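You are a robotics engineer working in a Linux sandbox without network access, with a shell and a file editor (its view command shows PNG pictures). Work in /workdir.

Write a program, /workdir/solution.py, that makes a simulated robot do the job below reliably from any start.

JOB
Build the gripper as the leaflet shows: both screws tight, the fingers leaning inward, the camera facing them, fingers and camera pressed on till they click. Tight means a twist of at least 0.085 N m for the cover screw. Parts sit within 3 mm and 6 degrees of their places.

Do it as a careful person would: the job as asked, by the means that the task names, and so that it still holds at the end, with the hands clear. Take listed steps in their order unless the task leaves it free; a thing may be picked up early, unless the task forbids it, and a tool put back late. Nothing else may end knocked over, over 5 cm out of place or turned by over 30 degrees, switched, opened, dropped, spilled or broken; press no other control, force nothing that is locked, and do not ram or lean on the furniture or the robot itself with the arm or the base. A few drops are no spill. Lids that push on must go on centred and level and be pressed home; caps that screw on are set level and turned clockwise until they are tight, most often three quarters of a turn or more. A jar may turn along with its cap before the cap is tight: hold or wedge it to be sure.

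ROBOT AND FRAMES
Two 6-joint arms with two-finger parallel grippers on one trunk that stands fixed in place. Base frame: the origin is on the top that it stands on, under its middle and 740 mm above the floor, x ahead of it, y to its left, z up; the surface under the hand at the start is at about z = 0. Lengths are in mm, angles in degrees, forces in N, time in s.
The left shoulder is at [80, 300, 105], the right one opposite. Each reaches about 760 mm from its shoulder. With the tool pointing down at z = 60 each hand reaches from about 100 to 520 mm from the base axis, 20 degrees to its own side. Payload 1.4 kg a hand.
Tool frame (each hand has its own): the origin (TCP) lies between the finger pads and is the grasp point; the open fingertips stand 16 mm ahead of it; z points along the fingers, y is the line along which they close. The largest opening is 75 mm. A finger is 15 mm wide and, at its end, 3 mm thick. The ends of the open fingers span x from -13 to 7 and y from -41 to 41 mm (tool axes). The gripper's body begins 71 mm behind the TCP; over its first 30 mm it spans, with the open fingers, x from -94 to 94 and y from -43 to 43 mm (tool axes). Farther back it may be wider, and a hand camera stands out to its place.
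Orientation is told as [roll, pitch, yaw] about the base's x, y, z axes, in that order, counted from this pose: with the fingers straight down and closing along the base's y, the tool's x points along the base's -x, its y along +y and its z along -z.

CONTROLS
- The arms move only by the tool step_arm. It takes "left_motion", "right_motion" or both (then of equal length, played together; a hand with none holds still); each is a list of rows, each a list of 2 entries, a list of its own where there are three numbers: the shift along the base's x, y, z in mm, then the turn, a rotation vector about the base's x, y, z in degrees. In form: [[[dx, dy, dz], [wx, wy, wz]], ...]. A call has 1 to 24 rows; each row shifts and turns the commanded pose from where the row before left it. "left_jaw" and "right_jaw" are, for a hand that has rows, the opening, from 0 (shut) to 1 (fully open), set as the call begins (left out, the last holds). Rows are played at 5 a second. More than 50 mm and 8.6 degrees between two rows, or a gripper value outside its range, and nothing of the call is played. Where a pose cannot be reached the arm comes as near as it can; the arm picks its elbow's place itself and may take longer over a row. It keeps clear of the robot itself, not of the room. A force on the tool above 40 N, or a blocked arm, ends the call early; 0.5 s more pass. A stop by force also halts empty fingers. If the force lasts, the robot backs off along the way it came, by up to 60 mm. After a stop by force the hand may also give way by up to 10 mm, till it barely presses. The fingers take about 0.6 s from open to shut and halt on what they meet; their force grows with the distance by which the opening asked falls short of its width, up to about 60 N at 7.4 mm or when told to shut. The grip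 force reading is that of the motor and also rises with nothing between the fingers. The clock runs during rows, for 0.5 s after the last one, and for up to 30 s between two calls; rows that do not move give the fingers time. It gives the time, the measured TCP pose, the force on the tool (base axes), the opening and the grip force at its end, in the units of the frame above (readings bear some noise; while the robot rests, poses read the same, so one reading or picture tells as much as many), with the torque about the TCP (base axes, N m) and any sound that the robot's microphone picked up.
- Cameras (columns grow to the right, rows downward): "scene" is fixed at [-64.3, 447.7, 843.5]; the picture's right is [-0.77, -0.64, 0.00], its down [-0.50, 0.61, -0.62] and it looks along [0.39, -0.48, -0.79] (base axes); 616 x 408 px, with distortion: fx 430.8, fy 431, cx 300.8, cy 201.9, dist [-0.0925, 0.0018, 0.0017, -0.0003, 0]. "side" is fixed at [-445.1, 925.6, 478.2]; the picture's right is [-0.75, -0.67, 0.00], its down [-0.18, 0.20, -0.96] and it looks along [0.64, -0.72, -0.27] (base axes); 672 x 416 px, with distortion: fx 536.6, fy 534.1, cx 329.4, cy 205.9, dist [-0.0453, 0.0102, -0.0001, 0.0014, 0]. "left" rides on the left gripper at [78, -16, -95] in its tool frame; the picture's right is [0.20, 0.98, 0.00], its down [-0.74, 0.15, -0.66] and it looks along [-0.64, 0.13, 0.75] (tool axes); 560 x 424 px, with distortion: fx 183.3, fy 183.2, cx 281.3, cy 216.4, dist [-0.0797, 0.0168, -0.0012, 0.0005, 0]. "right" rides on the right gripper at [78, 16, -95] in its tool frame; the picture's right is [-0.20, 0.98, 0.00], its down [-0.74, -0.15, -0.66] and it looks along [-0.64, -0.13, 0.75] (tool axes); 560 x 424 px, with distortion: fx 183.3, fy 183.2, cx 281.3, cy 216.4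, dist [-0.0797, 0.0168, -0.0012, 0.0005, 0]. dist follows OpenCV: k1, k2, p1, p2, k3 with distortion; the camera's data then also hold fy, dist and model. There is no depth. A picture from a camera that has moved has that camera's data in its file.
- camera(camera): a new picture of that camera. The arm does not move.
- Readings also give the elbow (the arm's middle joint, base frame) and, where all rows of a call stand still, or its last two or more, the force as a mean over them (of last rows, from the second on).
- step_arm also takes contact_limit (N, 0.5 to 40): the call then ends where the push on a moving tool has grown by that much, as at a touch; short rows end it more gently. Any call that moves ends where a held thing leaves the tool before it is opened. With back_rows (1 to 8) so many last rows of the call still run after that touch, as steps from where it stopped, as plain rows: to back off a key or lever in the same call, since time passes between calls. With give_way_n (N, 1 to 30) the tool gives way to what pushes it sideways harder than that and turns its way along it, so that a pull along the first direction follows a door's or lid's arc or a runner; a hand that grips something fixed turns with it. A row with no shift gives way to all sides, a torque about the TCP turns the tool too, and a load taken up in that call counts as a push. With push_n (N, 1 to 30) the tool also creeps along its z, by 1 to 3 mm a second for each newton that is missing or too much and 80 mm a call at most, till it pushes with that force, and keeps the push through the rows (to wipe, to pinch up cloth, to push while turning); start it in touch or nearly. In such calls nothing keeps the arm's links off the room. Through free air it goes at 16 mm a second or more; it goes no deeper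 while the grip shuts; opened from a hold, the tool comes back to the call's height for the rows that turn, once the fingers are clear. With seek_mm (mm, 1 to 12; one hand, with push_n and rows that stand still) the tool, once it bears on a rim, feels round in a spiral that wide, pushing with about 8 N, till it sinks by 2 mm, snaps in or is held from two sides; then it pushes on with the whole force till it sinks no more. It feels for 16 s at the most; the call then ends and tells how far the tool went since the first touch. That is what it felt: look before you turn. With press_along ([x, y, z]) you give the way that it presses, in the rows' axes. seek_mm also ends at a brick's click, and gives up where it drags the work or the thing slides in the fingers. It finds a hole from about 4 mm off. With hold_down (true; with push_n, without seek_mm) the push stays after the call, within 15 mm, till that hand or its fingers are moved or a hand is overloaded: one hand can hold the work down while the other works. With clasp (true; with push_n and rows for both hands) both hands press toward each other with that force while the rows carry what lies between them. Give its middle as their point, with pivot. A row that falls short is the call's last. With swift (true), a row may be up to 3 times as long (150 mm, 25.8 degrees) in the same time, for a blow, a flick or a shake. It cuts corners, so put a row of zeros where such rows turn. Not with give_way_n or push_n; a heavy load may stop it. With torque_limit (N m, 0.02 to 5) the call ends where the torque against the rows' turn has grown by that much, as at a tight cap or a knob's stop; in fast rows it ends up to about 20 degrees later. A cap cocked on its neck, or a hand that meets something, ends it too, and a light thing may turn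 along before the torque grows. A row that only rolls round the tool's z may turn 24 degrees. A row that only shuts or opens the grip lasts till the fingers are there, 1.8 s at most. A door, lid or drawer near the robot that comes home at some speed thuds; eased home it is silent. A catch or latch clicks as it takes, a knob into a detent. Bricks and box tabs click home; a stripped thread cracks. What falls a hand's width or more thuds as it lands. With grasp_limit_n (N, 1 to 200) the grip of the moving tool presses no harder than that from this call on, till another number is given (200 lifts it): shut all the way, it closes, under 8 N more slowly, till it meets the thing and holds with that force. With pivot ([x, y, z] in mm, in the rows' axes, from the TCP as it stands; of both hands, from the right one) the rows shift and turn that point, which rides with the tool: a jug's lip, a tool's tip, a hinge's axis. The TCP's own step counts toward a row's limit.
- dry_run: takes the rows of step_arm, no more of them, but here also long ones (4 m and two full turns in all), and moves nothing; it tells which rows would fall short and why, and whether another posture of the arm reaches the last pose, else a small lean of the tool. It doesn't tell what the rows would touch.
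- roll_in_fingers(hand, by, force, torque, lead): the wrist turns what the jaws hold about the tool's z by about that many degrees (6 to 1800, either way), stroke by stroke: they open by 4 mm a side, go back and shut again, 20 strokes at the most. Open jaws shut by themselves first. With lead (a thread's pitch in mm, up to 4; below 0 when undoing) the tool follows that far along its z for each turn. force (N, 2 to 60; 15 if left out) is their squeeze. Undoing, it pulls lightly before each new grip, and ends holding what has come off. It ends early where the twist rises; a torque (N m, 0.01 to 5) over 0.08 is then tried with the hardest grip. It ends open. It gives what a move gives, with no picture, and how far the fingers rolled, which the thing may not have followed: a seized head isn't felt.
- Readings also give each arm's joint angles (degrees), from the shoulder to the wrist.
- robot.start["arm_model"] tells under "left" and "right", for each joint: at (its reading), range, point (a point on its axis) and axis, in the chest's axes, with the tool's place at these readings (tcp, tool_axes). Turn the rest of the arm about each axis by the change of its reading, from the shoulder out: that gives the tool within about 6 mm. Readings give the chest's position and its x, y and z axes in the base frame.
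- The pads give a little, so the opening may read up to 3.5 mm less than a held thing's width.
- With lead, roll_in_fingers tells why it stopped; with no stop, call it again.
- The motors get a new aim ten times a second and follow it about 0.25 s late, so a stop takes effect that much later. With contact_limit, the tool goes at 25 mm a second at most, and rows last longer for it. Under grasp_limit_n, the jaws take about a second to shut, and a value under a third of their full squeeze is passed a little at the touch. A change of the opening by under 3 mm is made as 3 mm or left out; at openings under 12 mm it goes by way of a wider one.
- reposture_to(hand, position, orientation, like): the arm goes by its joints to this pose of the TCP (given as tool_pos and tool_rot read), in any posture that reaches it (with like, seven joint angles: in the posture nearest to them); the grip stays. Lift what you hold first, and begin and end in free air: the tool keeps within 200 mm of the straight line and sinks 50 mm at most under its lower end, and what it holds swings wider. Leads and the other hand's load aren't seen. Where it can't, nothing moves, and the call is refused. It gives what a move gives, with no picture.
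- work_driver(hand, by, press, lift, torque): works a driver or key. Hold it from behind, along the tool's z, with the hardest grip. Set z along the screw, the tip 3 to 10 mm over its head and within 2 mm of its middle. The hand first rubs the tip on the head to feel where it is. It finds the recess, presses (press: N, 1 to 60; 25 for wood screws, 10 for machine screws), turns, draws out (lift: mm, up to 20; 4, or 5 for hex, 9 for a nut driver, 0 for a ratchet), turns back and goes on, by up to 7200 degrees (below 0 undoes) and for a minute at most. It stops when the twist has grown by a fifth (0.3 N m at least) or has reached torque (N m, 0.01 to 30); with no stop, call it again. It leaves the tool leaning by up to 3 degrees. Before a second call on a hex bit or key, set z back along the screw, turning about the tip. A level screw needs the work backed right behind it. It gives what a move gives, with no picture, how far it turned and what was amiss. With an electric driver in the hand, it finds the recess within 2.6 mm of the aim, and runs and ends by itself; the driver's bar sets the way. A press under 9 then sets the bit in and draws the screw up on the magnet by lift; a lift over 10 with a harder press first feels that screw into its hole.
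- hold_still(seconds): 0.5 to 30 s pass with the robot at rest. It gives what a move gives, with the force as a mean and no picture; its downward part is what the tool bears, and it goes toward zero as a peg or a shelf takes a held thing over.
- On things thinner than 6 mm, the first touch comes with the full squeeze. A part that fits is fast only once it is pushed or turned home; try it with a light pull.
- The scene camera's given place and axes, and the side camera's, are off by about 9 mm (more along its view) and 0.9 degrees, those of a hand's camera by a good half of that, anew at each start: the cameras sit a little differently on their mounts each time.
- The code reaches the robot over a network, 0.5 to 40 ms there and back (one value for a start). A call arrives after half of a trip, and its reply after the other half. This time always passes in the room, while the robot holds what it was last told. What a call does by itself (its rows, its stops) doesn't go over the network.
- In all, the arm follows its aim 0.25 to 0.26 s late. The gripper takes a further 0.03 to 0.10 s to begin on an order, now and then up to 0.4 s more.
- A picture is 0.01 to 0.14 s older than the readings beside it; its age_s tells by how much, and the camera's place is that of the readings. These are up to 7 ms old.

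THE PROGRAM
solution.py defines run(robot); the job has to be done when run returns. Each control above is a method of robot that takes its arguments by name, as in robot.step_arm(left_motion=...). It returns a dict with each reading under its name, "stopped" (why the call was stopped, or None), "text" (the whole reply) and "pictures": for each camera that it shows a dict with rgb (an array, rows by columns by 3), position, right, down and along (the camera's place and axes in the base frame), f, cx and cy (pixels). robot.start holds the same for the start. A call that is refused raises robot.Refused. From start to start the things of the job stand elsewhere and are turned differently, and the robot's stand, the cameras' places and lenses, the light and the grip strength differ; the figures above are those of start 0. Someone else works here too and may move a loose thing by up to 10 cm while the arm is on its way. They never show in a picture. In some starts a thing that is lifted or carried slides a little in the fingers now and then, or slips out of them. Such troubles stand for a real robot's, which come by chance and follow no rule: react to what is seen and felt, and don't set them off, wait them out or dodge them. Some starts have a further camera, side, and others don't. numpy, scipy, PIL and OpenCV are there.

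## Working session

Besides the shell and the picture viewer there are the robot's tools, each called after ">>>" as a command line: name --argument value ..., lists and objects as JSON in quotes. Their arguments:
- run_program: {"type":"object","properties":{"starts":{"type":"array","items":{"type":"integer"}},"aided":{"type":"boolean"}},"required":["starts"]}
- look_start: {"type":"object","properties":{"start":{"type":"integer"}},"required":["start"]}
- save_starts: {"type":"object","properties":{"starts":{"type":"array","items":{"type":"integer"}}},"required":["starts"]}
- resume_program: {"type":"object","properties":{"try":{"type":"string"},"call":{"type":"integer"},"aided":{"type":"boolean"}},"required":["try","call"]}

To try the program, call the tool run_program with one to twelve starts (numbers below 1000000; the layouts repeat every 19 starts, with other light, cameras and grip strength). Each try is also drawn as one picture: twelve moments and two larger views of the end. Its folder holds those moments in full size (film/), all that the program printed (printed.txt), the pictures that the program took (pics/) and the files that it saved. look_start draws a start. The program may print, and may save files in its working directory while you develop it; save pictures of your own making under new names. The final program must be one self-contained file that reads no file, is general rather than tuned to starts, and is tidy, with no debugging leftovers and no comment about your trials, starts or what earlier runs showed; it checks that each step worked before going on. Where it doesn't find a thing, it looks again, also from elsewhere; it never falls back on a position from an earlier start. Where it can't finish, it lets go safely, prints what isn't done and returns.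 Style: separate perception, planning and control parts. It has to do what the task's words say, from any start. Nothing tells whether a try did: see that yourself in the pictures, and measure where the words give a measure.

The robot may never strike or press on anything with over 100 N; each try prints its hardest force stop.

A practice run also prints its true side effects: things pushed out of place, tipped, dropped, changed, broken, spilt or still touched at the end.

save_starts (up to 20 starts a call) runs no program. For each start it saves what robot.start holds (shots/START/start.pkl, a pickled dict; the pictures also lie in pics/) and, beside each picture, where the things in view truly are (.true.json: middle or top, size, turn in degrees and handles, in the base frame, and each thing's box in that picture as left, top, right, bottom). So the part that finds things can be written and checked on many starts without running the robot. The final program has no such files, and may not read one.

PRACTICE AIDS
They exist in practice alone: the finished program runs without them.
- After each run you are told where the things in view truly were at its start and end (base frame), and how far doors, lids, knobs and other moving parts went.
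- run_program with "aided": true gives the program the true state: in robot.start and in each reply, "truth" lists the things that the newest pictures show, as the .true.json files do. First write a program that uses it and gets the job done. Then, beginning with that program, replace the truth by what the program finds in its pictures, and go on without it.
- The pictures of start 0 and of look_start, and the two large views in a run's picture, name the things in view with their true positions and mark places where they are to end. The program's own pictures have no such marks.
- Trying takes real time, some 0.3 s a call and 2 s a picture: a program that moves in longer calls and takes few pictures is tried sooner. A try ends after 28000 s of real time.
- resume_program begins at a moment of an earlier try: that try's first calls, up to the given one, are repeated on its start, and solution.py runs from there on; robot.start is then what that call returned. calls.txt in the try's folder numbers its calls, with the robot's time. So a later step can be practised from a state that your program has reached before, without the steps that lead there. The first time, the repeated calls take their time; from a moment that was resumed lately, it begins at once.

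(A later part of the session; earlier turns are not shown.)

```bash
cd /workdir; cat src/k_job.py; cat src/j_control.py
```

```text
# ----------------------------------------------------------------------------
# The job
# ----------------------------------------------------------------------------

LOOSE_KINDS = (HOLDER, COVER, RACK, CAMERA, TIP, PINION, MOTOR, FINGER, SCREW)


@dataclass(eq=False)
class Seat:
    """Where a part belongs on the one under it. It meets that entry mm higher, and is let go drop mm higher."""
    name: str
    kind: Kind
    under: "Seat"
    pose: np.ndarray
    entry: float
    drop: float = 0.0
    push: float = 8.0
    thing: Thing = None


def leaflet(housing):
    """The seats, in the order of the leaflet."""
    base = Seat("housing", HOUSING, None, np.eye(4), 0, thing=housing)
    motor = Seat("motor", MOTOR, base, shift([0, 0, 25]), 27, drop=12.5)
    racks = [Seat(f"slide {k + 1}", RACK, base, upright(x, 0, TRAY, turn), 10.5) for k, (x, turn) in enumerate(((36, 0), (-36, 180)))]
    screws = [Seat(f"screw {k + 1}", SCREW, base, shift([0, y, LID - 12]), 12) for k, y in enumerate((32, -32))]
    fingers = [Seat(f"finger {k + 1}", FINGER, rack, shift([0, 0, 15]), 13, push=30) for k, rack in enumerate(racks)]
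    tips = [Seat(f"fingertip {k + 1}", TIP, finger, shift([-19, 0, 46.5]), 13.5, push=25) for k, finger in enumerate(fingers)]
    post = Seat("post", POST, base, shift([0, 53, 30]), 22)
    return [motor, Seat("pinion", PINION, motor, shift([0, 0, 28.2]), 9.8), *racks,
            Seat("cover", COVER, base, shift([0, 0, RIM]), 17.5), *screws, *fingers, *tips, post,
            Seat("camera", CAMERA, post, shift([0, 0, 70]), 15, push=30)]


SEARCH = [(0, 0), (0, 0)] + [(r * np.cos(a), r * np.sin(a)) for r, a in zip(0.9 * np.sqrt(np.arange(1, 11)), 2.4 * np.arange(10))]


class Builder:
    def __init__(self, robot):
        self.scene = Scene(robot.start)
        self.belief = self.scene.belief
        self.rig = Rig(robot, self.belief)
        self.arms = {hand: Arm(self.rig, hand) for hand in HANDS}
        self.planner = Planner(self.scene, self.rig.postures)

    def survey(self):
        """Looks over the whole table with each hand in turn."""
        for hand, arm in self.arms.items():
            self.scene.pictures.append(self.rig.picture(hand, self.rig.robot.start))
            self.scene.see_own_hand(self.scene.pictures[-1])
            arm.travel([arm.solve(shift([-48, 0, 56]) @ turned_about(arm.pose[:3, 3], [0, -8, 0]) @ arm.pose)], 10)
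            arm.travel([PARKED])
        for hand, arm in self.arms.items():
            for posture in SURVEY:
                arm.travel([posture])
                self.scene.pictures.append(self.rig.picture(hand))
            self.scene.see_own_hand(self.scene.pictures[-1])
            arm.travel([PARKED])

    def take_stock(self):
        self.scene.locate_housing()
        for kind in LOOSE_KINDS:
            self.scene.search(kind, self.scene.pictures)
        self.scene.find_post(self.scene.pictures)
        self.planner.clutter = Clutter(self.scene)
        self.seats = leaflet(self.scene.all(HOUSING)[0])

    def look(self, hand, *things):
        picture = self.rig.picture(hand)
        self.last_picture = picture
        return [self.scene.follow(thing, picture) for thing in things]

    def go(self, arm, goal, opening=None):
        """Brings the hand to a pose by a clear way, the other arm standing aside."""
        for other in self.arms.values():
            if other is not arm and np.abs(other.posture - PARKED).max() > 5:
                self.reach(other, PARKED)
        (posture,), (room,) = arm.true.solve(goal)
        if room < 1:
            raise Trouble(f"the {arm.hand} arm cannot reach that far")
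        self.reach(arm, posture, opening)

    def reach(self, arm, posture, opening=None):
        path = self.planner.room(arm.hand).path(arm.posture, posture, max(opening or 0, arm.opening))
        if path is None:
            raise Trouble(f"no clear way for the {arm.hand} arm")
        arm.travel(path, opening)

    def pick(self, thing, hold):
        arm, opening = self.arms[hold.hand], hold.grip.width + Planner.SPARE

        def above(height):
            return shift([0, 0, height]) @ thing.pose @ hold.pose

        rise = approach(thing.kind)
        self.go(arm, above(rise), opening)
        self.belief.loosen(thing, spread(2, 2, 0, 0, 0, 3))
        if not self.look(hold.hand, thing)[0]:
            raise Trouble(f"the {thing.kind.name} is not where it was")
        arm.settle(above(12), 2)
        self.look(hold.hand, thing)
        arm.settle(above(3), 1.2)
        arm.settle(above(0), 0.8)
        self.look(hold.hand, thing)
        self.belief.hand_over(thing, hold.hand, self.rig.postures)
        log("before", as_step(hold.pose @ thing.pose), arm.opening)
        arm.jaws(0, 4)
        self.clamped(thing, hold)
        log("opening", arm.opening, self.rig.reading[hold.hand + "_grip_force"], as_step(hold.pose @ thing.pose))
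        start = arm.pose
        arm.slide([shift([0, 0, height]) @ start for height in (2, 5, 10, 16, 23, 28, 30)])
        fit, = self.look(hold.hand, thing)
        log("after", as_step(hold.pose @ thing.pose), fit and (fit.agreement, fit.score), arm.opening)

    def clamped(self, thing, hold):
        """The jaws have centred the part and squared it to their pads."""
        pinch = np.array([0, 0, hold.grip.low + hold.grip.bite / 2])
        axes = frame(thing.pose[:3, :3].T @ inv(hold.pose)[:3, :3] @ rot([0, 0, hold.grip.yaw]), pinch)
        away = as_step(inv(thing.pose @ axes) @ inv(hold.pose) @ frame(rot([0, 0, hold.grip.yaw]), pinch))
        squared = np.array([0, 1, 0, 1, 0, hold.grip.flat])
        pose = thing.pose @ axes @ nudge(away * squared) @ inv(axes)
        self.belief.loosen(thing, adjoint(axes) @ spread(0.25, 30, 0.25, 30, 0.5, 30 if hold.grip.flat else 1.5) @ adjoint(axes).T)
        into = adjoint(inv(axes))
        self.belief.absorb(partial(self.belief.in_hand, thing), pose, into.T @ np.diag(squared * 25.0) @ into)

    def place_of(self, seat, turn=0):
        return seat.under.thing.pose @ seat.pose @ upright(0, 0, 0, turn)

    def insert(self, arm, thing, seat, turn):
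        hand, marks = arm.hand, list(dict.fromkeys([self.scene.all(HOUSING)[0], seat.under.thing, thing]))

        def goal(height, aside=(0, 0)):
            return self.place_of(seat, turn) @ shift([*aside, height]) @ inv(thing.pose)

        def offset():
            return as_step(inv(self.place_of(seat, turn)) @ arm.pose @ thing.pose)

        self.go(arm, goal(seat.entry + 12))
        log("seen", [f and round(f.agreement, 2) for f in self.look(hand, *marks)], offset())
        for aside in SEARCH:
            arm.settle(goal(seat.entry + 3, aside), 0.7, thing.pose[:3, 3])
            fits = self.look(hand, *marks)
            log("seen", [f and round(f.agreement, 2) for f in fits], offset(), sd(self, thing, seat.under.thing))
            snap(self, marks[::-1])
            arm.slide([goal(seat.entry + height, aside) for height in np.linspace(2, -7, 9)], 2)
            log("tried", aside, offset(), arm.force)
            if offset()[2] < seat.entry - 3:
                break
        else:
            raise Trouble(f"the {seat.name} does not go in")
        aside = offset()[:2]
        arm.slide([goal(height, aside) for height in np.linspace(offset()[2] - 3, seat.drop - (not seat.drop), 6)], 2)
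        log("down", offset(), arm.force, arm.sounds)
        if not seat.drop:
            for force in np.linspace(0, seat.push, int(seat.push / 5) + 2)[1:]:
                arm.push(goal(offset()[2], aside), force, thing.pose[:3, 3])
                log("push", force, offset(), arm.force, arm.sounds)
            arm.relax()
        log("relaxed", offset(), arm.force)

    def release(self, arm, thing, seat, turn):
        self.belief.hand_over(thing, None, self.rig.postures)
        arm.jaws(arm.opening + Planner.SPARE, 3)
        start = arm.pose
        arm.slide([shift([0, 0, height]) @ start for height in np.linspace(3, approach(thing.kind), 7)], 2)
        thing.pose = thing.pose @ shift([0, 0, -seat.drop])
        self.belief.loosen(thing, spread(2, 2, 2, 2, 2, 2))
        self.belief.assume(partial(self.belief.relative, thing, seat.under.thing, self.rig.postures),
                           seat.pose @ upright(0, 0, 0, turn), [0.3, 0.3, 1.5, 0.5, 0.5, 1])
        fits = self.look(arm.hand, self.scene.all(HOUSING)[0], thing)
        log("left", [f and round(f.agreement, 2) for f in fits], as_step(inv(self.place_of(seat, turn)) @ thing.pose), arm.sounds)
        snap(self, [thing, seat.under.thing])
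        seat.thing, thing.fitted = thing, True

    def fit(self, seat):
        things = [thing for thing in self.scene.all(seat.kind) if not thing.fitted]
        turns = np.arange(0, 360, seat.kind.period or 30)
        merit, thing, where, hold = self.planner.choose(
            things, [self.place_of(seat, turn) @ shift([0, 0, seat.drop]) for turn in turns], seat.entry - seat.drop + 12)
        log(seat.name, merit, hold.hand, hold.grip, hold.liking, turns[where])
        if merit < 0:
            raise Trouble("no hold")
        arm = self.arms[hold.hand]
        arm.sounds.clear()
        self.pick(thing, hold)
        self.insert(arm, thing, seat, turns[where])
        self.release(arm, thing, seat, turns[where])


# ----------------------------------------------------------------------------
# Control
# ----------------------------------------------------------------------------

FULL_OPENING = 75.0
STILL = [[0.0, 0.0, 0.0], [0.0, 0.0, 0.0]]


class Trouble(Exception):
    """A step did not work out."""


class Rig:
    """The robot's newest readings, and its cameras."""

    def __init__(self, robot, belief):
        self.robot, self.belief = robot, belief
        self.postures, self.openings = {}, {}
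        self.note(robot.start)

    def note(self, reading):
        self.reading = reading
        for hand in HANDS:
            self.postures[hand] = self.belief.posture(reading, hand)
            self.openings[hand] = reading[hand + "_opening"]

    def picture(self, hand, reply=None):
        reply = reply or self.robot.camera(camera=hand)
        picture = Picture(reply["pictures"][hand], hand, dict(self.postures), dict(self.openings))
        self.belief.moved(hand, picture.postures[hand])
        self.belief.aim(picture)
        return picture


class Arm:
    """Moves one arm by its joints, and makes up for their softness and friction."""
    STIFFNESS = np.radians([80, 80, 80, 10, 10, 10])
    FRICTION = np.array([0.2, 0.34, 0.32, 0.27, 0.28, 0.22])

    def __init__(self, rig, hand):
        self.rig, self.hand, self.chain = rig, hand, rig.belief.chains[hand]
        self.aim, self.sounds = self.posture, []
        self.sag, self.sag_doubt = np.zeros(6), 0.1

    @property
    def posture(self):
        return self.rig.postures[self.hand]

    @property
    def opening(self):
        return self.rig.openings[self.hand]

    @property
    def true(self):
        return self.rig.belief.arm(self.hand)

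    @property
    def pose(self):
        return self.true.pose(self.posture)

    @property
    def force(self):
        reading = self.rig.reading
        return np.array(reading.get(self.hand + "_mean force", reading[self.hand + "_contact_force"]))

    def play(self, aims, rest=0, opening=None, **options):
        """Plays one row for each aim, and some still ones; tells why it was stopped, if it was."""
        aims = [self.aim, *aims] + [aims[-1] if len(aims) else self.aim] * rest
        if opening is not None:
            options[self.hand + "_jaw"] = float(np.clip(opening / FULL_OPENING, 0, 1))
        for first in range(0, len(aims) - 1, 24):
            batch = aims[first:first + 25]
            poses = self.chain.links(batch)[0]
            rows = [[(b[:3, 3] - a[:3, 3]).round(5).tolist(), rotvec(b[:3, :3] @ a[:3, :3].T).round(5).tolist()]
                    for a, b in zip(poses, poses[1:])]
            reply = self.rig.robot.step_arm(**{self.hand + "_motion": rows}, **options)
            self.rig.note(reply)
            self.sounds += [str(value) for key, value in reply.items() if "sound" in key]
            stopped = reply["stopped"] or next((key for key in reply if "out of reach" in key), None)
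            if stopped:
                self.aim, self.sag_doubt = self.posture, 0.3
                return stopped
            self.aim = batch[-1]
        return None

    def eased(self, start, goal, pace):
        """Aims from start to goal that begin and end gently and go at most pace mm a row."""
        poses = self.chain.links(np.linspace(start, goal, 13))[0]
        length = max(max(norm(b[:3, 3] - a[:3, 3]) / pace, norm(rotvec(b[:3, :3] @ a[:3, :3].T)) / 8)
                     for a, b in zip(poses, poses[1:])) * 12
        if length < 1:
            return [goal] * bool(length > 1e-6)
        count = int(length) + 3
        steps = np.minimum(np.minimum(np.arange(count) + 0.7, count - np.arange(count) - 0.3), 2)
        return list(start + (goal - start) * (np.cumsum(steps) / steps.sum())[:, None])

    def drag(self, lead):
        """How far friction keeps the joints behind an aim that led them by so much."""
        return self.FRICTION * np.tanh(lead / 0.5)

    def learn_sag(self, before):
        """Notes where the joints hang in free air, after a move from that posture."""
        self.sag_doubt += 0.001 + (0.02 * norm(self.posture - before)) ** 2
        gain = self.sag_doubt / (self.sag_doubt + 0.025)
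        self.sag = self.sag + gain * (self.aim - self.posture - self.drag(self.aim - self.sag - before) - self.sag)
        self.sag_doubt *= 1 - gain

    def aim_for(self, posture, start):
        """The aim that brings the joints from start to that posture in free air."""
        lead = posture - start
        for _ in range(4):
            lead = posture - start + self.drag(lead)
        return start + self.sag + lead

    def travel(self, path, opening=None, pace=40):
        stops = [self.posture]
        for posture in path:
            if np.abs(posture - stops[-1]).max() > 1e-3:
                stops.append(posture)
        ends = [self.aim] + [self.aim_for(b, a) for a, b in zip(stops, stops[1:])]
        stopped = self.play([aim for a, b in zip(ends, ends[1:]) for aim in self.eased(a, b, pace)], 1, opening)
        if stopped:
            raise Trouble(f"the {self.hand} arm was stopped on its way: {stopped}")
        self.learn_sag(stops[max(len(stops) - 2, 0)])

    def solve(self, goal):
        (posture,), (room,) = self.true.solve(goal, self.posture)
        if room < 0.3:
            raise Trouble(f"the {self.hand} arm cannot reach that far")
        return posture

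    def toward(self, goal, pace=12, rest=0, **options):
        """One move toward a pose in free air."""
        before = self.posture
        aims = self.eased(self.aim, self.aim_for(self.solve(goal), before), pace)
        stopped = self.play(aims, max(rest, not aims), **options)
        if not stopped:
            self.learn_sag(before)
        return stopped

    def miss(self, goal, point):
        """By how much a point of the tool, and the tool's axes, fall short of a goal."""
        pose = self.pose
        return np.r_[apply(goal, point) - apply(pose, point), rotvec(goal[:3, :3] @ pose[:3, :3].T)]

    def settle(self, goal, within=1.0, point=(0, 0, 10), tries=6, **options):
        for _ in range(tries):
            if self.toward(goal, **options):
                raise Trouble(f"the {self.hand} hand met something")
            miss = self.miss(goal, point)
            if norm(miss[:2]) < within and abs(miss[2]) < max(within, 0.8) and norm(miss[3:]) < 0.6 + 0.3 * within:
                return True
        return False

    def strain(self, force, point, torque=(0, 0, 0)):
        """How far the joints' aims must lead them for the tool to exert a force at a point."""
        rates = self.true.rates(self.posture, point)
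        return (np.degrees(rates[:, :3]) @ force / 1000 + rates[:, 3:] @ torque) / self.STIFFNESS

    def slide(self, poses, rest=1, **options):
        """Leads the tool through poses, one a row, without minding whether it can follow."""
        postures, room = self.true.solve(poses, self.posture)
        if room.min() < 0:
            raise Trouble(f"the {self.hand} arm cannot reach that far")
        lead = self.aim_for(postures[-1], self.posture) - postures[-1]
        return self.play(list(postures + lead), rest, **options)

    def push(self, pose, force, point, rest=2, pace=6):
        """Holds the tool at a pose and presses downward at a point of it."""
        aim = self.solve(pose) + self.sag + self.strain(-force * EZ, apply(pose, point))
        return self.play(self.eased(self.aim, aim, pace), rest)

    def relax(self):
        """Ends all pushing where the tool stands."""
        self.play(self.eased(self.aim, self.posture + self.sag, 10), 1)

    def jaws(self, opening, rows=2, **options):
        self.play([], rows, opening, **options)
        return self.opening
```

```bash
cd /workdir; cat src/a_geometry.py src/b_shape.py src/c_parts.py
```

```text
"""Builds the gripper of the leaflet with two soft arms and their hand cameras.

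Parts of the program: geometry, shapes, perception, planning, control, the job.
Lengths are in mm and angles in degrees unless a name says otherwise.
"""
import copy
import itertools
from dataclasses import dataclass, field
from functools import partial

import cv2
import numpy as np
from scipy import ndimage
from scipy.spatial.transform import Rotation

# ----------------------------------------------------------------------------
# Geometry
# ----------------------------------------------------------------------------

EX, EY, EZ = np.eye(3)
TOOL_DOWN = np.diag([-1.0, 1.0, -1.0])
norm = np.linalg.norm


def rot(vector):
    """Rotation matrix of a rotation vector."""
    return cv2.Rodrigues(np.radians(np.asarray(vector, float)))[0]


def rotvec(matrix):
    return Rotation.from_matrix(matrix).as_rotvec(degrees=True)


def frame(rotation=None, place=None):
    pose = np.eye(4)
    if rotation is not None:
        pose[:3, :3] = rotation
    if place is not None:
        pose[:3, 3] = place
    return pose


def upright(x, y, z, yaw=0.0):
    return frame(rot([0, 0, yaw]), [x, y, z])


def shift(vector):
    return frame(None, vector)


def inv(pose):
    return frame(pose[:3, :3].T, -pose[:3, :3].T @ pose[:3, 3])


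def apply(pose, points):
    return np.asarray(points, float) @ pose[:3, :3].T + pose[:3, 3]


def nudge(step):
    """The small motion given by a shift and a rotation vector."""
    return frame(rot(step[3:]), step[:3])


def as_step(pose):
    return np.r_[pose[:3, 3], rotvec(pose[:3, :3])]


def turned_about(point, vector):
    matrix = rot(vector)
    return frame(matrix, point - matrix @ point)


def skew(v):
    return np.array([[0, -v[2], v[1]], [v[2], 0, -v[0]], [-v[1], v[0], 0]])


def adjoint(pose):
    """Carries a small motion from the axes of pose into those of its parent."""
    matrix = np.zeros((6, 6))
    matrix[:3, :3] = matrix[3:, 3:] = pose[:3, :3]
    matrix[:3, 3:] = np.radians(skew(pose[:3, 3]) @ pose[:3, :3])
    return matrix


def unit(v):
    v = np.asarray(v, float)
    return v / (norm(v, axis=-1, keepdims=True) + 1e-12)


def orthonormal(matrix):
    u, _, v = np.linalg.svd(matrix)
    return u @ v


def wrap(angle, period=360.0):
    return (angle + period / 2) % period - period / 2


def yaw_of(pose):
    return np.degrees(np.arctan2(pose[1, 0], pose[0, 0]))


def angle_between(a, b):
    return np.degrees(np.arccos(np.clip(unit(a) @ unit(b), -1, 1)))


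# ----------------------------------------------------------------------------
# Shapes
# ----------------------------------------------------------------------------

def ring(outline, z):
    outline = np.asarray(outline, float)
    return np.c_[outline, np.full(len(outline), z)]


def oblong(length, width, radius=0.0, at=(0, 0)):
    """Anticlockwise outline of a rectangle with round corners."""
    points = []
    for k, (sx, sy) in enumerate([(1, 1), (-1, 1), (-1, -1), (1, -1)]):
        for a in np.radians(90 * k + (np.linspace(0, 90, 4) if radius else np.zeros(1))):
            points.append([sx * (length / 2 - radius) + radius * np.cos(a),
                           sy * (width / 2 - radius) + radius * np.sin(a)])
    return np.array(points) + at


def disc(diameter, at=(0, 0), sides=16):
    a = np.arange(sides) * 2 * np.pi / sides
    return diameter / 2 / np.cos(np.pi / sides) ** 0.5 * np.c_[np.cos(a), np.sin(a)] + at


class Shape:
    """A solid made of lofts and holes, kept as signed triangles and as edges."""

    def __init__(self):
        self._triangles, self._edges = [], []

    @classmethod
    def joined(cls, posed):
        """One shape made of several that are only shifted."""
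        whole = cls()
        for shape, pose in posed:
            by = pose[:3, 3]
            whole._triangles += [(a + by, b + by, c + by, *rest) for a, b, c, *rest in shape._triangles]
            whole._edges += [(a + by, b + by, *rest) for a, b, *rest in shape._edges]
        return whole

    def prism(self, outline, bottom, top, **options):
        return self.loft([ring(outline, bottom), ring(outline, top)], **options)

    def loft(self, rings, kind="solid", paint=0, soft=(), mute=(), pose=None):
        """Adds a body through the rings, from the lowest up.

        kind is solid, boss (stands on another body), pocket, bore, or cover (only hides).
        The creases of the soft rings are blunt; mute rings give no edges at all.
        """
        rings = np.array(rings, float)
        up = EZ
        if pose is not None:
            rings, up = apply(pose, rings), pose[:3, 2]
        ahead = np.roll(rings, -1, axis=1)
        sides = unit(np.cross(ahead[1:] - rings[:-1], rings[1:] - ahead[:-1]))
        hollow = kind in ("pocket", "bore")
        if hollow:
            sides = -sides
        under = up if kind in ("boss", "pocket") else -up
        count = rings.shape[1]
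        for k, i in itertools.product(range(len(rings) - 1), range(count)):
            self._triangles.append((rings[k, i], ahead[k, i], ahead[k + 1, i], sides[k, i], 1))
            self._triangles.append((rings[k, i], ahead[k + 1, i], rings[k + 1, i], sides[k, i], 1))
        caps = [(rings[-1], up, -1 if hollow else 1)]
        if kind != "boss":
            caps.append((rings[0], under, -1 if kind == "bore" else 1))
        for points, normal, sign in caps:
            for b, c in zip(points[1:-1], points[2:]):
                winding = np.sign(np.cross(b - points[0], c - points[0]) @ up)
                self._triangles.append((points[0], b, c, normal, sign * winding))
        if kind == "cover":
            return self
        faces = [np.tile(under, (count, 1)), *sides, np.tile(up, (count, 1))]
        for k, i in itertools.product(range(len(rings)), range(count)):
            if k not in mute:
                self._edges.append((rings[k, i], ahead[k, i], faces[k][i], faces[k + 1][i], k in soft, paint))
            if k + 1 < len(rings):
                self._edges.append((rings[k, i], rings[k + 1, i], sides[k, i - 1], sides[k, i], False, paint))
        return self

    def finish(self, spacing=1.5):
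        a, b, c, self.normal, self.sign = map(np.array, zip(*self._triangles))
        self.corners = np.stack([a, b, c], 1)
        self.low, self.high = self.corners.min((0, 1)), self.corners.max((0, 1))
        self.middle = (self.low + self.high) / 2
        self.radius = norm(self.high - self.low) / 2
        self.start, self.end, first, second, soft, paint = map(np.array, zip(*self._edges))
        length = norm(self.end - self.start, axis=1)
        counts = np.maximum(1, np.round(length / spacing)).astype(int)
        self.edge = np.repeat(np.arange(len(counts)), counts)
        self.along = np.concatenate([(np.arange(n) + 0.5) / n for n in counts])
        k = self.edge
        self.point = self.start[k] + (self.end - self.start)[k] * self.along[:, None]
        self.tangent = unit(self.end - self.start)[k]
        self.length = (length / counts)[k]
        self.first, self.second, self.soft, self.paint = first[k], second[k], soft[k], paint[k]
        self.crease = (self.first * self.second).sum(1) < np.cos(np.radians(35))
        return self

    def hides(self, eye, points, spare=0.0):
        """Which of the points lie behind this body as seen from eye, or within spare of being so."""
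        rays = points - eye
        distance = norm(rays, axis=1)
        near = norm(np.cross(rays, self.middle - eye), axis=1) < (self.radius + spare) * distance
        hidden = np.zeros(len(points), bool)
        if not near.any():
            return hidden
        corners = self.corners - eye
        height = (corners[:, 0] * self.normal).sum(1)
        front = height < -1e-6
        corners = corners[front]
        walls = np.cross(corners, np.roll(corners, -1, axis=1))
        walls *= np.sign((walls[:, 0] * corners[:, 2]).sum(1))[:, None, None]
        rays = (rays * (1 - 0.4 / distance)[:, None])[near]
        if spare:
            aside = spare * unit(np.cross(rays, [0.3, 0.5, 0.8]))
            above = np.cross(unit(rays), aside)
            rays = np.vstack([rays + aside, rays - aside, rays + above, rays - above])
        rays = rays.astype(np.float32)
        inside = rays @ (self.normal[front] / height[front, None]).T.astype(np.float32) > 1
        for k in range(3):
            inside &= rays @ walls[:, k].T.astype(np.float32) > 0
        behind = inside.astype(np.float32) @ self.sign[front].astype(np.float32) > 0.5
        hidden[near] = behind.reshape(-1, near.sum()).any(0)
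        return hidden


# ----------------------------------------------------------------------------
# The parts, and where the leaflet puts them
# ----------------------------------------------------------------------------

WOOD, DARK, PALE, BLUE, TEAL, GOLD, ORANGE, RED, BLACK = range(9)
TRAY, RIM, LID = 52.05, 62.55, 66.5
FORWARD = frame(rot([90, 0, 0]))


def chamfered(length, width, bottom, top, chamfer, at=(0, 0), radius=0.0):
    outline = oblong(length, width, radius, at)
    return [ring(outline, bottom), ring(outline, top - chamfer),
            ring(oblong(length - 2 * chamfer, width - 2 * chamfer, 0.6 * radius, at), top)]


def eared_outline():
    body, ear = oblong(124, 63, 4), oblong(22, 80, 5.7)
    return np.vstack([body[:4], [[11, 31.5]], ear[:8], [[-11, 31.5]], body[4:12],
                      [[-11, -31.5]], ear[8:], [[11, -31.5]], body[12:]])


def housing_shape():
    shape = Shape().prism(oblong(159.1, 121.2, at=(0, 9.05)), 0, 8, paint=PALE, mute=(0,))
    for x, y in itertools.product((70, -70), (60.05, -41.95)):
        shape.prism(disc(8.5, (x, y), 12), 8, 12, kind="boss", paint=DARK, soft=(1,))
    shape.prism(eared_outline(), 20.1, RIM, paint=PALE)
    shape.prism(oblong(111, 47.8), TRAY, RIM, kind="pocket", paint=PALE, soft=(0,))
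    shape.prism(oblong(40.55, 24.6), 25, TRAY, kind="pocket", paint=PALE, mute=(0,))
    for k in (1, -1):
        shape.prism(disc(6.3, (0, 32 * k), 12), RIM - 10, RIM, kind="pocket", paint=PALE, mute=(0,))
        shape.prism(disc(4.1, (50 * k, 27.5 * k), 8), RIM, RIM + 3.3, kind="boss", paint=PALE, soft=(0, 1))
    shape.prism(oblong(22.15, 18.25, at=(0, 53)), 20.1, TRAY, paint=PALE)
    shape.prism(oblong(14.3, 8.35, at=(0, 53)), 30, TRAY, kind="pocket", paint=PALE, mute=(0,))
    return shape.finish(2.5)


def motor_shape():
    shape = Shape().prism(oblong(40, 24.2, 1.5), 0, 27, paint=DARK)
    shape.prism(disc(14.2), 27, 28.2, kind="boss", paint=PALE, soft=(0,))
    shape.loft(chamfered(6.1, 6.1, 28.2, 38, 1.25), kind="boss", paint=PALE, soft=(1,))
    return shape.finish(1.2)


def pinion_shape():
    tooth = np.array([[9.55, -1.42], [12, -1.46], [14, -0.55], [14, 0.55], [12, 1.46], [9.55, 1.42]])
    outline = np.vstack([tooth @ rot([0, 0, 30 * k])[:2, :2].T for k in range(12)])
    return Shape().prism(outline, 0, 8.9, paint=GOLD).prism(oblong(6.4, 6.4), 0, 8.9, kind="bore", paint=GOLD).finish(1)


def rack_shape():
    """Its origin lies under the peg."""
    outline = [[-54, -23.5], [8, -23.5], [8, 8.05], [-8, 8.05], [-8, -14.45]]
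    for x in -14 - 2 * np.pi * np.arange(7):
        outline += [[x + 2.3, -14.45], [x + 0.67, -10.03], [x - 0.67, -10.03], [max(x - 2.3, -54), -14.45]]
    shape = Shape().prism(outline, 0, 9.9, paint=BLUE)
    return shape.loft(chamfered(10, 12, 9.9, 28, 1.5), kind="boss", paint=BLUE, soft=(1,)).finish(1.2)


def cover_shape():
    shape = Shape().prism(eared_outline(), 0, 3.9, paint=PALE)
    for k in (1, -1):
        for outline in (disc(6.7, (0, 32 * k), 12), disc(4.7, (50 * k, 27.5 * k), 10), oblong(30.9, 13, at=(36 * k, 0))):
            shape.prism(outline, 0, 3.9, kind="bore", paint=PALE)
    knob = [ring(disc(d, sides=24), z) for d, z in ((21.9, 3.9), (21.9, 14.6), (20, 16))]
    return shape.loft(knob, kind="boss", paint=PALE, soft=(0, 1, 2)).finish(2)


def screw_shape():
    shape = Shape().loft([ring(disc(d), z) for d, z in ((4.8, 0), (5.9, 0.6), (5.9, 12))], paint=BLACK, soft=(0, 1, 2))
    shape.loft([ring(disc(d), z) for d, z in ((9.9, 12), (9.9, 17.5), (9, 18))], paint=BLACK, soft=(1, 2))
    return shape.prism(disc(5.2), 15, 18, kind="pocket", paint=BLACK, mute=(0,), soft=(1,)).finish(0.8)


def finger_shape():
    """Its origin lies under its socket, and it leans toward -x."""
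    foot = oblong(20, 22.1)
    shape = Shape().loft([ring(foot, 0), ring(foot, 18.1), ring(oblong(10, 16, at=(-19, 0)), 46.5)], paint=DARK)
    return shape.prism(oblong(6, 10, at=(-19, 0)), 46.5, 60, kind="boss", paint=DARK).finish(1.2)


def tip_shape():
    return Shape().loft(chamfered(14, 18, 0, 23, 2, radius=2), paint=ORANGE, soft=(1, 2)).finish(1)


def post_shape():
    return Shape().loft(chamfered(14, 8, 0, 85, 1.2), paint=PALE, soft=(1,)).finish(1.5)


def camera_shape():
    """Its lens looks along -y."""
    shape = Shape().loft(chamfered(42, 24, 0, 34, 1.5, radius=3), paint=TEAL, soft=(1, 2))
    return shape.prism(disc(17.6, (0, 20.2)), 12, 20, kind="boss", paint=DARK, soft=(1,), pose=FORWARD).finish(1.2)


def holder_shape():
    return Shape().prism(oblong(170, 60), 0, 26, paint=PALE).finish(3)


def box(length, width, bottom, top, at=(0, 0)):
    return np.array([[at[0] - length / 2, at[1] - width / 2, bottom], [at[0] + length / 2, at[1] + width / 2, top]])


@dataclass(eq=False)
class Kind:
    """A sort of thing. It looks the same when turned by period; marks are (place, normal, colour)."""
    name: str
    shape: Shape
    colour: int
    period: float
    boxes: list
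    count: int = 1
    marks: list = ()


HOUSING = Kind("housing", housing_shape(), PALE, 360,
               [box(159, 121, 0, 8, (0, 9)), box(22, 18, 20, TRAY, (0, 53)), box(124, 63, 8, TRAY)]
               + [box(124, 7.6, TRAY, RIM, (0, 27.7 * k)) for k in (1, -1)]
               + [box(6.5, 63, TRAY, RIM, (58.75 * k, 0)) for k in (1, -1)]
               + [box(22, 9, 20, RIM, (0, 35.5 * k)) for k in (1, -1)]
               + [box(4, 4, RIM, RIM + 3.3, (50 * k, 27.5 * k)) for k in (1, -1)]
               + [box(8.5, 8.5, 8, 12, at) for at in itertools.product((70, -70), (60, -42))])
HOLDER = Kind("tool holder", holder_shape(), PALE, 180, [box(170, 60, 0, 26)])
MOTOR = Kind("motor", motor_shape(), DARK, 360, [box(40, 24, 0, 27), box(6, 6, 27, 38)],
             marks=[([x, -12.1, z], -EY, TEAL) for x in (-12, 0, 12) for z in (9.5, 17)])
PINION = Kind("pinion", pinion_shape(), GOLD, 90, [box(28, 14, 0, 9), box(14, 28, 0, 9), box(23, 23, 0, 9)])
RACK = Kind("toothed slide", rack_shape(), BLUE, 360,
            [box(62, 13.5, 0, 10, (-23, -16.75)), box(16, 31.5, 0, 10, (0, -7.75)), box(10, 12, 10, 28)], 2)
COVER = Kind("cover", cover_shape(), PALE, 180, [box(124, 63, 0, 4), box(22, 80, 0, 4), box(20, 20, 4, 16)])
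SCREW = Kind("screw", screw_shape(), BLACK, 0, [box(5, 5, 0, 12), box(9, 9, 12, 18)], 2)
FINGER = Kind("finger", finger_shape(), DARK, 360,
              [box(20, 22, 0, 20), box(23, 21.5, 20, 29, (-4, 0)), box(20, 20, 29, 38, (-10.5, 0)),
               box(17, 18, 38, 46.5, (-16, 0)), box(6, 10, 46.5, 60, (-19, 0))], 2)
TIP = Kind("fingertip", tip_shape(), ORANGE, 180, [box(14, 18, 0, 23)], 2)
POST = Kind("camera post", post_shape(), PALE, 180, [box(14, 8, 0, 85)])
CAMERA = Kind("camera", camera_shape(), TEAL, 360, [box(42, 24, 0, 34), box(17, 8, 11.5, 29, (0, -16))])


KEY = Kind("key", Shape().prism(oblong(16, 56), 92, 106, paint=RED).finish(2), RED, 180, [box(20, 60, 88, 108), box(8, 8, 22, 88)])


JAW_PROFILE = np.array([[15.5, -4.3, 0, 2.75], [0.5, -17.9, 0, 5.3], [-11.3, -28.9, 0.8, 7.5],
                        [-31.5, -47.5, 2.1, 15.8], [-50.5, -67.6, 3.5, 24], [-64, -94, 3.5, 25], [-74, -94, 3.5, 25]])
JAW_FRONT = 6.6


def jaw_shape(side):
    """The robot's own finger on that side of the tool, the jaws being shut."""
    rings = [ring((np.array([[JAW_FRONT, inner], [JAW_FRONT, outer], [rear, outer], [rear, inner]]) * [1, side])[::side], z)
             for z, rear, inner, outer in JAW_PROFILE[::-1]]
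    return Shape().loft(rings[2:], paint=DARK, mute=(0, 1, 2, 3)).loft(rings[:3], kind="cover").finish(1.5)


JAWS = {side: jaw_shape(side) for side in (1, -1)}
PALM = Shape().prism(oblong(102, 90, at=(-44, 0)), -100, -56).prism(disc(64, (-44, 0), 8), -200, -100).finish(50)
```

```bash
cd /workdir; cat src/d_arm.py src/f_belief.py
```

```text
# ----------------------------------------------------------------------------
# Planning: the arms, what they may touch, and their paths
# ----------------------------------------------------------------------------

JOINTS = [0, 1, 3, 4, 5, 6]


def tool_axes(yaw, pitch=0.0, roll=0.0):
    """The tool's axes when it heads along yaw, its fingers swung forward by pitch."""
    return rot([0, 0, yaw]) @ rot([0, -pitch, 0]) @ rot([roll, 0, 0]) @ TOOL_DOWN


class Chain:
    """Forward and inverse kinematics of one arm, for many postures at once."""

    def __init__(self, model, chest):
        self.at = np.array(model["at"])[JOINTS]
        self.low, self.high = np.array(model["range"])[JOINTS].T
        self.low[2] = max(self.low[2], 20.0)
        self.point = apply(chest, np.array(model["point"])[JOINTS])
        self.axis = unit(np.array(model["axis"])[JOINTS]) @ chest[:3, :3].T
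        self.tool = chest @ frame(orthonormal(np.array(model["tool_axes"]).T), model["tcp"])
        self.cross = np.array([skew(a) for a in self.axis])
        self.foot = self.point[0] * [1, 1, 0]

    def corrected(self, footing, error):
        """The same arm on another footing, its joints being off their readings by error."""
        twin = copy.copy(self)
        twin.at, twin.tool = self.at - error, footing @ self.tool
        twin.point, twin.axis = apply(footing, self.point), self.axis @ footing[:3, :3].T
        twin.cross = np.array([skew(a) for a in twin.axis])
        return twin

    def links(self, q):
        """Tool poses, and the points and axes of the joints."""
        turn = np.radians(np.atleast_2d(q) - self.at)[..., None, None]
        moves = np.zeros(turn.shape[:2] + (4, 4))
        moves[..., :3, :3] = np.eye(3) + np.sin(turn) * self.cross + (1 - np.cos(turn)) * (self.cross @ self.cross)
        moves[..., :3, 3] = self.point - (moves[..., :3, :3] @ self.point[..., None])[..., 0]
        moves[..., 3, 3] = 1
        for k in range(1, 6):
            moves[:, k] = moves[:, k - 1] @ moves[:, k]
        points = (moves[..., :3, :3] @ self.point[..., None])[..., 0] + moves[..., :3, 3]
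        return moves[:, 5] @ self.tool, points, (moves[..., :3, :3] @ self.axis[..., None])[..., 0]

    def pose(self, q):
        return self.links(q)[0][0]

    def rates(self, q, point):
        """For each joint, the shift of a point on the tool and the tool's turn, per degree."""
        _, (points,), (axes,) = self.links(q)
        return np.c_[np.radians(np.cross(axes, point - points)), axes]

    def guess(self, poses):
        reach = poses[:, :3, 3] - 130 * poses[:, :3, 2] - 44 * poses[:, :3, 0] - self.foot
        bearing = np.degrees(np.arctan2(reach[:, 1], reach[:, 0]))
        heading = np.degrees(np.arctan2(-poses[:, 0, 1], poses[:, 1, 1]))
        q = np.tile([0.0, 15, 90, 55, 90, 0], (len(poses), 1))
        q[:, 0] = bearing * self.axis[0, 2]
        q[:, 5] = wrap(heading - bearing) * self.axis[5, 2]
        return q

    def solve(self, poses, start=None):
        """Joint angles for the poses, and by how many degrees they keep off their limits."""
        poses = np.asarray(poses).reshape(-1, 4, 4)
        q = self.guess(poses) if start is None else np.array(np.broadcast_to(start, (len(poses), 6)))
        todo = np.arange(len(poses))
        for _ in range(25):
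            tool, points, axes = self.links(q[todo])
            turn = np.cross(tool[:, :3, :3], poses[todo, :3, :3], axis=1).sum(2) / 2
            error = np.c_[poses[todo, :3, 3] - tool[:, :3, 3], 200 * turn]
            far = np.abs(error).max(1) > 0.01
            todo = todo[far]
            if not len(todo):
                break
            rows = np.concatenate([np.cross(axes, tool[:, None, :3, 3] - points), 200 * axes], 2)[far]
            step = np.linalg.solve(rows @ rows.transpose(0, 2, 1) + 20 * np.eye(6), rows @ error[far, :, None])
            step = np.degrees(step[..., 0])
            q[todo] += step * np.minimum(1, 25 / np.abs(step).max(1, keepdims=True))
            q[todo] = np.clip(q[todo], self.low - 8, self.high + 8)
        room = np.minimum(q - self.low, self.high - q).min(1)
        room[todo] = -99
        return q, room


def line_of_balls(a, b, radius, gap):
    count = int(norm(np.subtract(b, a)) / gap) + 2
    return np.c_[np.linspace(a, b, count), np.full(count, radius)]


def jaw_balls():
    """Balls that fill the finger on the tool's +y side when the jaws are shut."""
    balls = []
    for z in (14, 11, 7, 2, -4, -12, -21, -32, -44, -58):
        rear, inner, outer = (np.interp(-z, -JAW_PROFILE[:, 0], column) for column in JAW_PROFILE.T[1:])
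        r, y = (outer - inner) / 2, (outer + inner) / 2
        balls.append(line_of_balls([JAW_FRONT - 0.7 * r, y, z], [rear + r, y, z], r, max(4.5, 1.7 * r)))
    return np.vstack(balls + [[[-86, 13, -66, 13], [-3, 13, -64, 12]]])


JAW_BALLS = jaw_balls()


def hand_balls(opening, lens):
    """Balls that fill the hand; those far from the fingertips are grown by a margin."""
    jaw = JAW_BALLS + [0, opening / 2, 0, 0]
    lens = lens + [8, 0, -9]
    balls = np.vstack([line_of_balls([x, -36, -85], [x, 36, -85], 17, 30) for x in (-12, -45, -78)]
                      + [line_of_balls([-44, 0, -115], [-44, 0, -175], 31, 35), [[-78, 0, -115, 24], [*lens, 20]],
                         line_of_balls(lens, [-15, 0, -122], 8, 16), jaw, jaw * [1, -1, 1, 1]])
    balls[:, 3] += 0.05 * np.maximum(norm(balls[:, [0, 2]] - [0, 15], axis=1) - 12, 0)
    return balls


def part_balls(kind, pose):
    """Balls that fill a held part."""
    balls = []
    for low, high in kind.boxes:
        counts = np.ceil((high - low) / np.clip((high - low).min(), 8, 14)).astype(int)
        cell = (high - low) / counts
        centres = low + cell * (np.array(list(np.ndindex(*counts))) + 0.5)
        balls.append(np.c_[apply(pose, centres), np.full(len(centres), 0.42 * norm(cell))])
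    return np.vstack(balls)


def carried(poses, balls):
    """The balls as each of the poses places them."""
    centres = balls[:, :3] @ poses[:, :3, :3].transpose(0, 2, 1) + poses[:, None, :3, 3]
    return np.concatenate([centres, np.broadcast_to(balls[:, 3:], centres.shape[:2] + (1,))], 2)


class Boxes:
    """Obstacles as boxes, each given by a pose and two opposite corners."""

    def __init__(self, boxes):
        self.into = np.array([inv(pose @ shift(np.add(low, high) / 2)) for pose, low, high in boxes], np.float32)
        self.half = np.array([np.subtract(high, low) / 2 for _, low, high in boxes], np.float32)

    def gap(self, balls):
        """Distance of each ball from the nearest box."""
        centres = balls[..., :3].reshape(-1, 3).astype(np.float32)
        local = (centres @ self.into[:, :3, :3].reshape(-1, 3).T).reshape(len(centres), -1, 3) + self.into[:, :3, 3]
        beyond = np.abs(local) - self.half
        outside = np.maximum(beyond, 0)
        distance = np.sqrt(np.einsum("nbk,nbk->nb", outside, outside)) + np.minimum(beyond.max(2), 0)
        return distance.min(1).reshape(balls.shape[:-1]) - balls[..., 3]


def gap_to_segment(balls, a, b):
    """Distance of balls (postures by balls) from one segment for each posture."""
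    span, offset = (b - a)[:, None], balls[..., :3] - a[:, None]
    t = np.clip((offset * span).sum(2) / (span * span).sum(2), 0, 1)
    return norm(offset - t[..., None] * span, axis=2) - balls[..., 3]


# ----------------------------------------------------------------------------
# Perception: where the hands, their cameras and the things truly are
# ----------------------------------------------------------------------------

HANDS = ("left", "right")


def read_pose(reading, hand):
    axes = Rotation.from_euler("xyz", reading[hand + "_tool_rot"], degrees=True).as_matrix()
    return frame(axes @ TOOL_DOWN, reading[hand + "_tool_pos"])


def camera_pose(data):
    return frame(orthonormal(np.array([data["right"], data["down"], data["along"]]).T), data["position"])


def spread(*sigmas):
    return np.diag(np.square(np.array(sigmas, float)))


@dataclass(eq=False)
class Thing:
    """Its pose is in the base frame, or in the tool frame while a hand holds it."""
    kind: "Kind"
    pose: np.ndarray
    rows: slice
    hand: str = None
    fitted: bool = False


class Belief:
    """A Kalman filter over the arms' errors, the cameras' mounts and the things' poses.

    An arm's errors are its joints' offsets, their play, and the misplacement of its foot.
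    """
    SAG = [0, 0.85, -1.7, 1.5, 0, 0] + [0] * 6 + [0, 0, -6, 0, -0.85, 0]
    OFFSET = [0.5, 0.35, 0.5, 2.5, 1.2, 2.5]
    PLAY = [0.1, 0.03, 0.03, 0.06, 0.06, 0.07]
    FADE = [0.5, 15, 15, 15, 10, 5]
    FOOT = [12, 4, 2.5, 0.3, 0.3, 0.01]

    def __init__(self, start):
        chest = shift(start["chest position"])
        self.chains = {hand: Chain(start["arm_model"][hand], chest) for hand in HANDS}
        self.mounts = {hand: inv(read_pose(start, hand)) @ camera_pose(start["pictures"][hand]) for hand in HANDS}
        self.errors = {hand: np.array(self.SAG) for hand in HANDS}
        self.last = {hand: self.posture(start, hand) for hand in HANDS}
        self.things = []
        self.cov = np.zeros((0, 0))
        self.arm_rows = {hand: self._grow(spread(*self.OFFSET, *self.PLAY, *self.FOOT)) for hand in HANDS}
        self.mount_rows = {hand: self._grow(spread(4, 4, 6, 0.3, 0.3, 0.3)) for hand in HANDS}
        for hand in HANDS:
            self.absorb(partial(self.tool, hand, self.last[hand]), read_pose(start, hand), spread(0.4, 0.4, 0.3, 0, 0, 0))

    def _grow(self, block):
        size = len(self.cov)
        self.cov = np.pad(self.cov, (0, len(block)))
        self.cov[size:, size:] = block
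        return slice(size, len(self.cov))

    def posture(self, reading, hand):
        """The joint angles that give the pose as it is read."""
        angles = np.array(reading[hand + "_joint angles"])[JOINTS]
        return self.chains[hand].solve(read_pose(reading, hand), angles)[0][0]

    def add(self, kind, pose, doubt):
        self.things.append(Thing(kind, pose, self._grow(doubt)))
        return self.things[-1]

    def reset(self, thing, pose, doubt, hand=None):
        self.cov[thing.rows], self.cov[:, thing.rows] = 0, 0
        self.cov[thing.rows, thing.rows] = doubt
        thing.pose, thing.hand = pose, hand

    def loosen(self, thing, doubt):
        self.cov[thing.rows, thing.rows] += doubt

    def moved(self, hand, posture):
        """Lets the play of the joints fade as the arm moves on."""
        kept = np.exp(-norm(posture - self.last[hand]) / np.array(self.FADE))
        rows = np.arange(6, 12) + self.arm_rows[hand].start
        self.errors[hand][6:12] *= kept
        self.cov[rows] *= kept[:, None]
        self.cov[:, rows] *= kept
        self.cov[rows, rows] += (1 - kept ** 2) * np.square(self.PLAY)
        self.last[hand] = posture

    def arm(self, hand):
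        """The arm as it truly moves for given readings of its joints."""
        chain, errors = self.chains[hand], self.errors[hand]
        return chain.corrected(shift(chain.foot) @ nudge(errors[12:]) @ shift(-chain.foot), errors[:6] + errors[6:12])

    def tool(self, hand, posture):
        """The tool's true pose, and how that depends on what the filter holds."""
        arm = self.arm(hand)
        tool = arm.pose(posture)
        by_joint = (arm.rates(posture, tool[:3, 3]).reshape(6, 2, 3) @ tool[:3, :3]).reshape(6, 6).T
        slope = np.zeros((6, len(self.cov)))
        slope[:, self.arm_rows[hand]] = np.hstack([by_joint, by_joint, adjoint(inv(tool) @ shift(arm.foot))])
        return tool, slope

    def camera(self, hand, posture):
        tool, slope = self.tool(hand, posture)
        slope = adjoint(inv(self.mounts[hand])) @ slope
        slope[:, self.mount_rows[hand]] += np.eye(6)
        return tool @ self.mounts[hand], slope

    def located(self, thing, postures):
        pose, slope = thing.pose, np.zeros((6, len(self.cov)))
        if thing.hand:
            tool, slope = self.tool(thing.hand, postures[thing.hand])
            pose, slope = tool @ thing.pose, adjoint(inv(thing.pose)) @ slope
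        slope[:, thing.rows] += np.eye(6)
        return pose, slope

    def relative(self, thing, other, postures):
        """The thing's pose in the other's axes."""
        (pose, slope), (base, by_base) = self.located(thing, postures), self.located(other, postures)
        pose = inv(base) @ pose
        return pose, slope - adjoint(inv(pose)) @ by_base

    def hand_over(self, thing, hand, postures):
        """From now on the thing goes with that hand, or with the table if there is none."""
        pose, slope = self.located(thing, postures)
        if hand:
            tool, by_tool = self.tool(hand, postures[hand])
            pose = inv(tool) @ pose
            slope = slope - adjoint(inv(pose)) @ by_tool
        link = slope @ self.cov
        self.cov[thing.rows], self.cov[:, thing.rows] = link, link.T
        self.cov[thing.rows, thing.rows] = link @ slope.T
        thing.pose, thing.hand = pose, hand

    def seen(self, thing, picture):
        """The thing's pose in the camera's axes."""
        camera, by_camera = self.camera(picture.hand, picture.postures[picture.hand])
        pose, slope = self.located(thing, picture.postures)
        pose = inv(camera) @ pose
        return pose, slope - adjoint(inv(pose)) @ by_camera

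    def seen_hand(self, hand):
        slope = np.zeros((6, len(self.cov)))
        slope[:, self.mount_rows[hand]] = -adjoint(self.mounts[hand])
        return inv(self.mounts[hand]), slope

    def aim(self, picture):
        """Tells a picture where it was taken from."""
        picture.eye = inv(self.mounts[picture.hand])
        picture.view = inv(self.camera(picture.hand, picture.postures[picture.hand])[0])

    def _apply(self, step):
        for hand in HANDS:
            self.errors[hand] = self.errors[hand] + step[self.arm_rows[hand]]
            self.mounts[hand] = self.mounts[hand] @ nudge(step[self.mount_rows[hand]])
        for thing in self.things:
            thing.pose = thing.pose @ nudge(step[thing.rows])

    def absorb(self, predict, pose, information, pull=np.zeros(6)):
        """Takes in a measured pose; predict gives the expected one and its slope."""
        total = np.zeros(len(self.cov))
        for _ in range(2):
            expected, slope = predict()
            link = self.cov @ slope.T
            gain = link @ np.linalg.inv(np.eye(6) + information @ slope @ link)
            step = gain @ (pull + information @ (as_step(inv(expected) @ pose) + slope @ total))
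            self._apply(step - total)
            total = step
        self.cov -= gain @ information @ link.T
        self.cov = (self.cov + self.cov.T) / 2

    def assume(self, predict, pose, sigmas, about=(0, 0, 0)):
        """Takes in that a pose is known, to within sigmas for shifts of a point and turns about it."""
        into = adjoint(shift(np.negative(about)))
        self.absorb(predict, pose, into.T @ np.diag(1 / np.square(sigmas)) @ into)

    def in_hand(self, thing):
        slope = np.zeros((6, len(self.cov)))
        slope[:, thing.rows] = np.eye(6)
        return thing.pose, slope

    def surprise(self, predict, pose, information):
        """By how many standard deviations a measured pose misses the expected one."""
        expected, slope = predict()
        miss = as_step(inv(expected) @ pose)
        return np.sqrt(miss @ np.linalg.solve(np.eye(6) + information @ slope @ self.cov @ slope.T, information @ miss))
```

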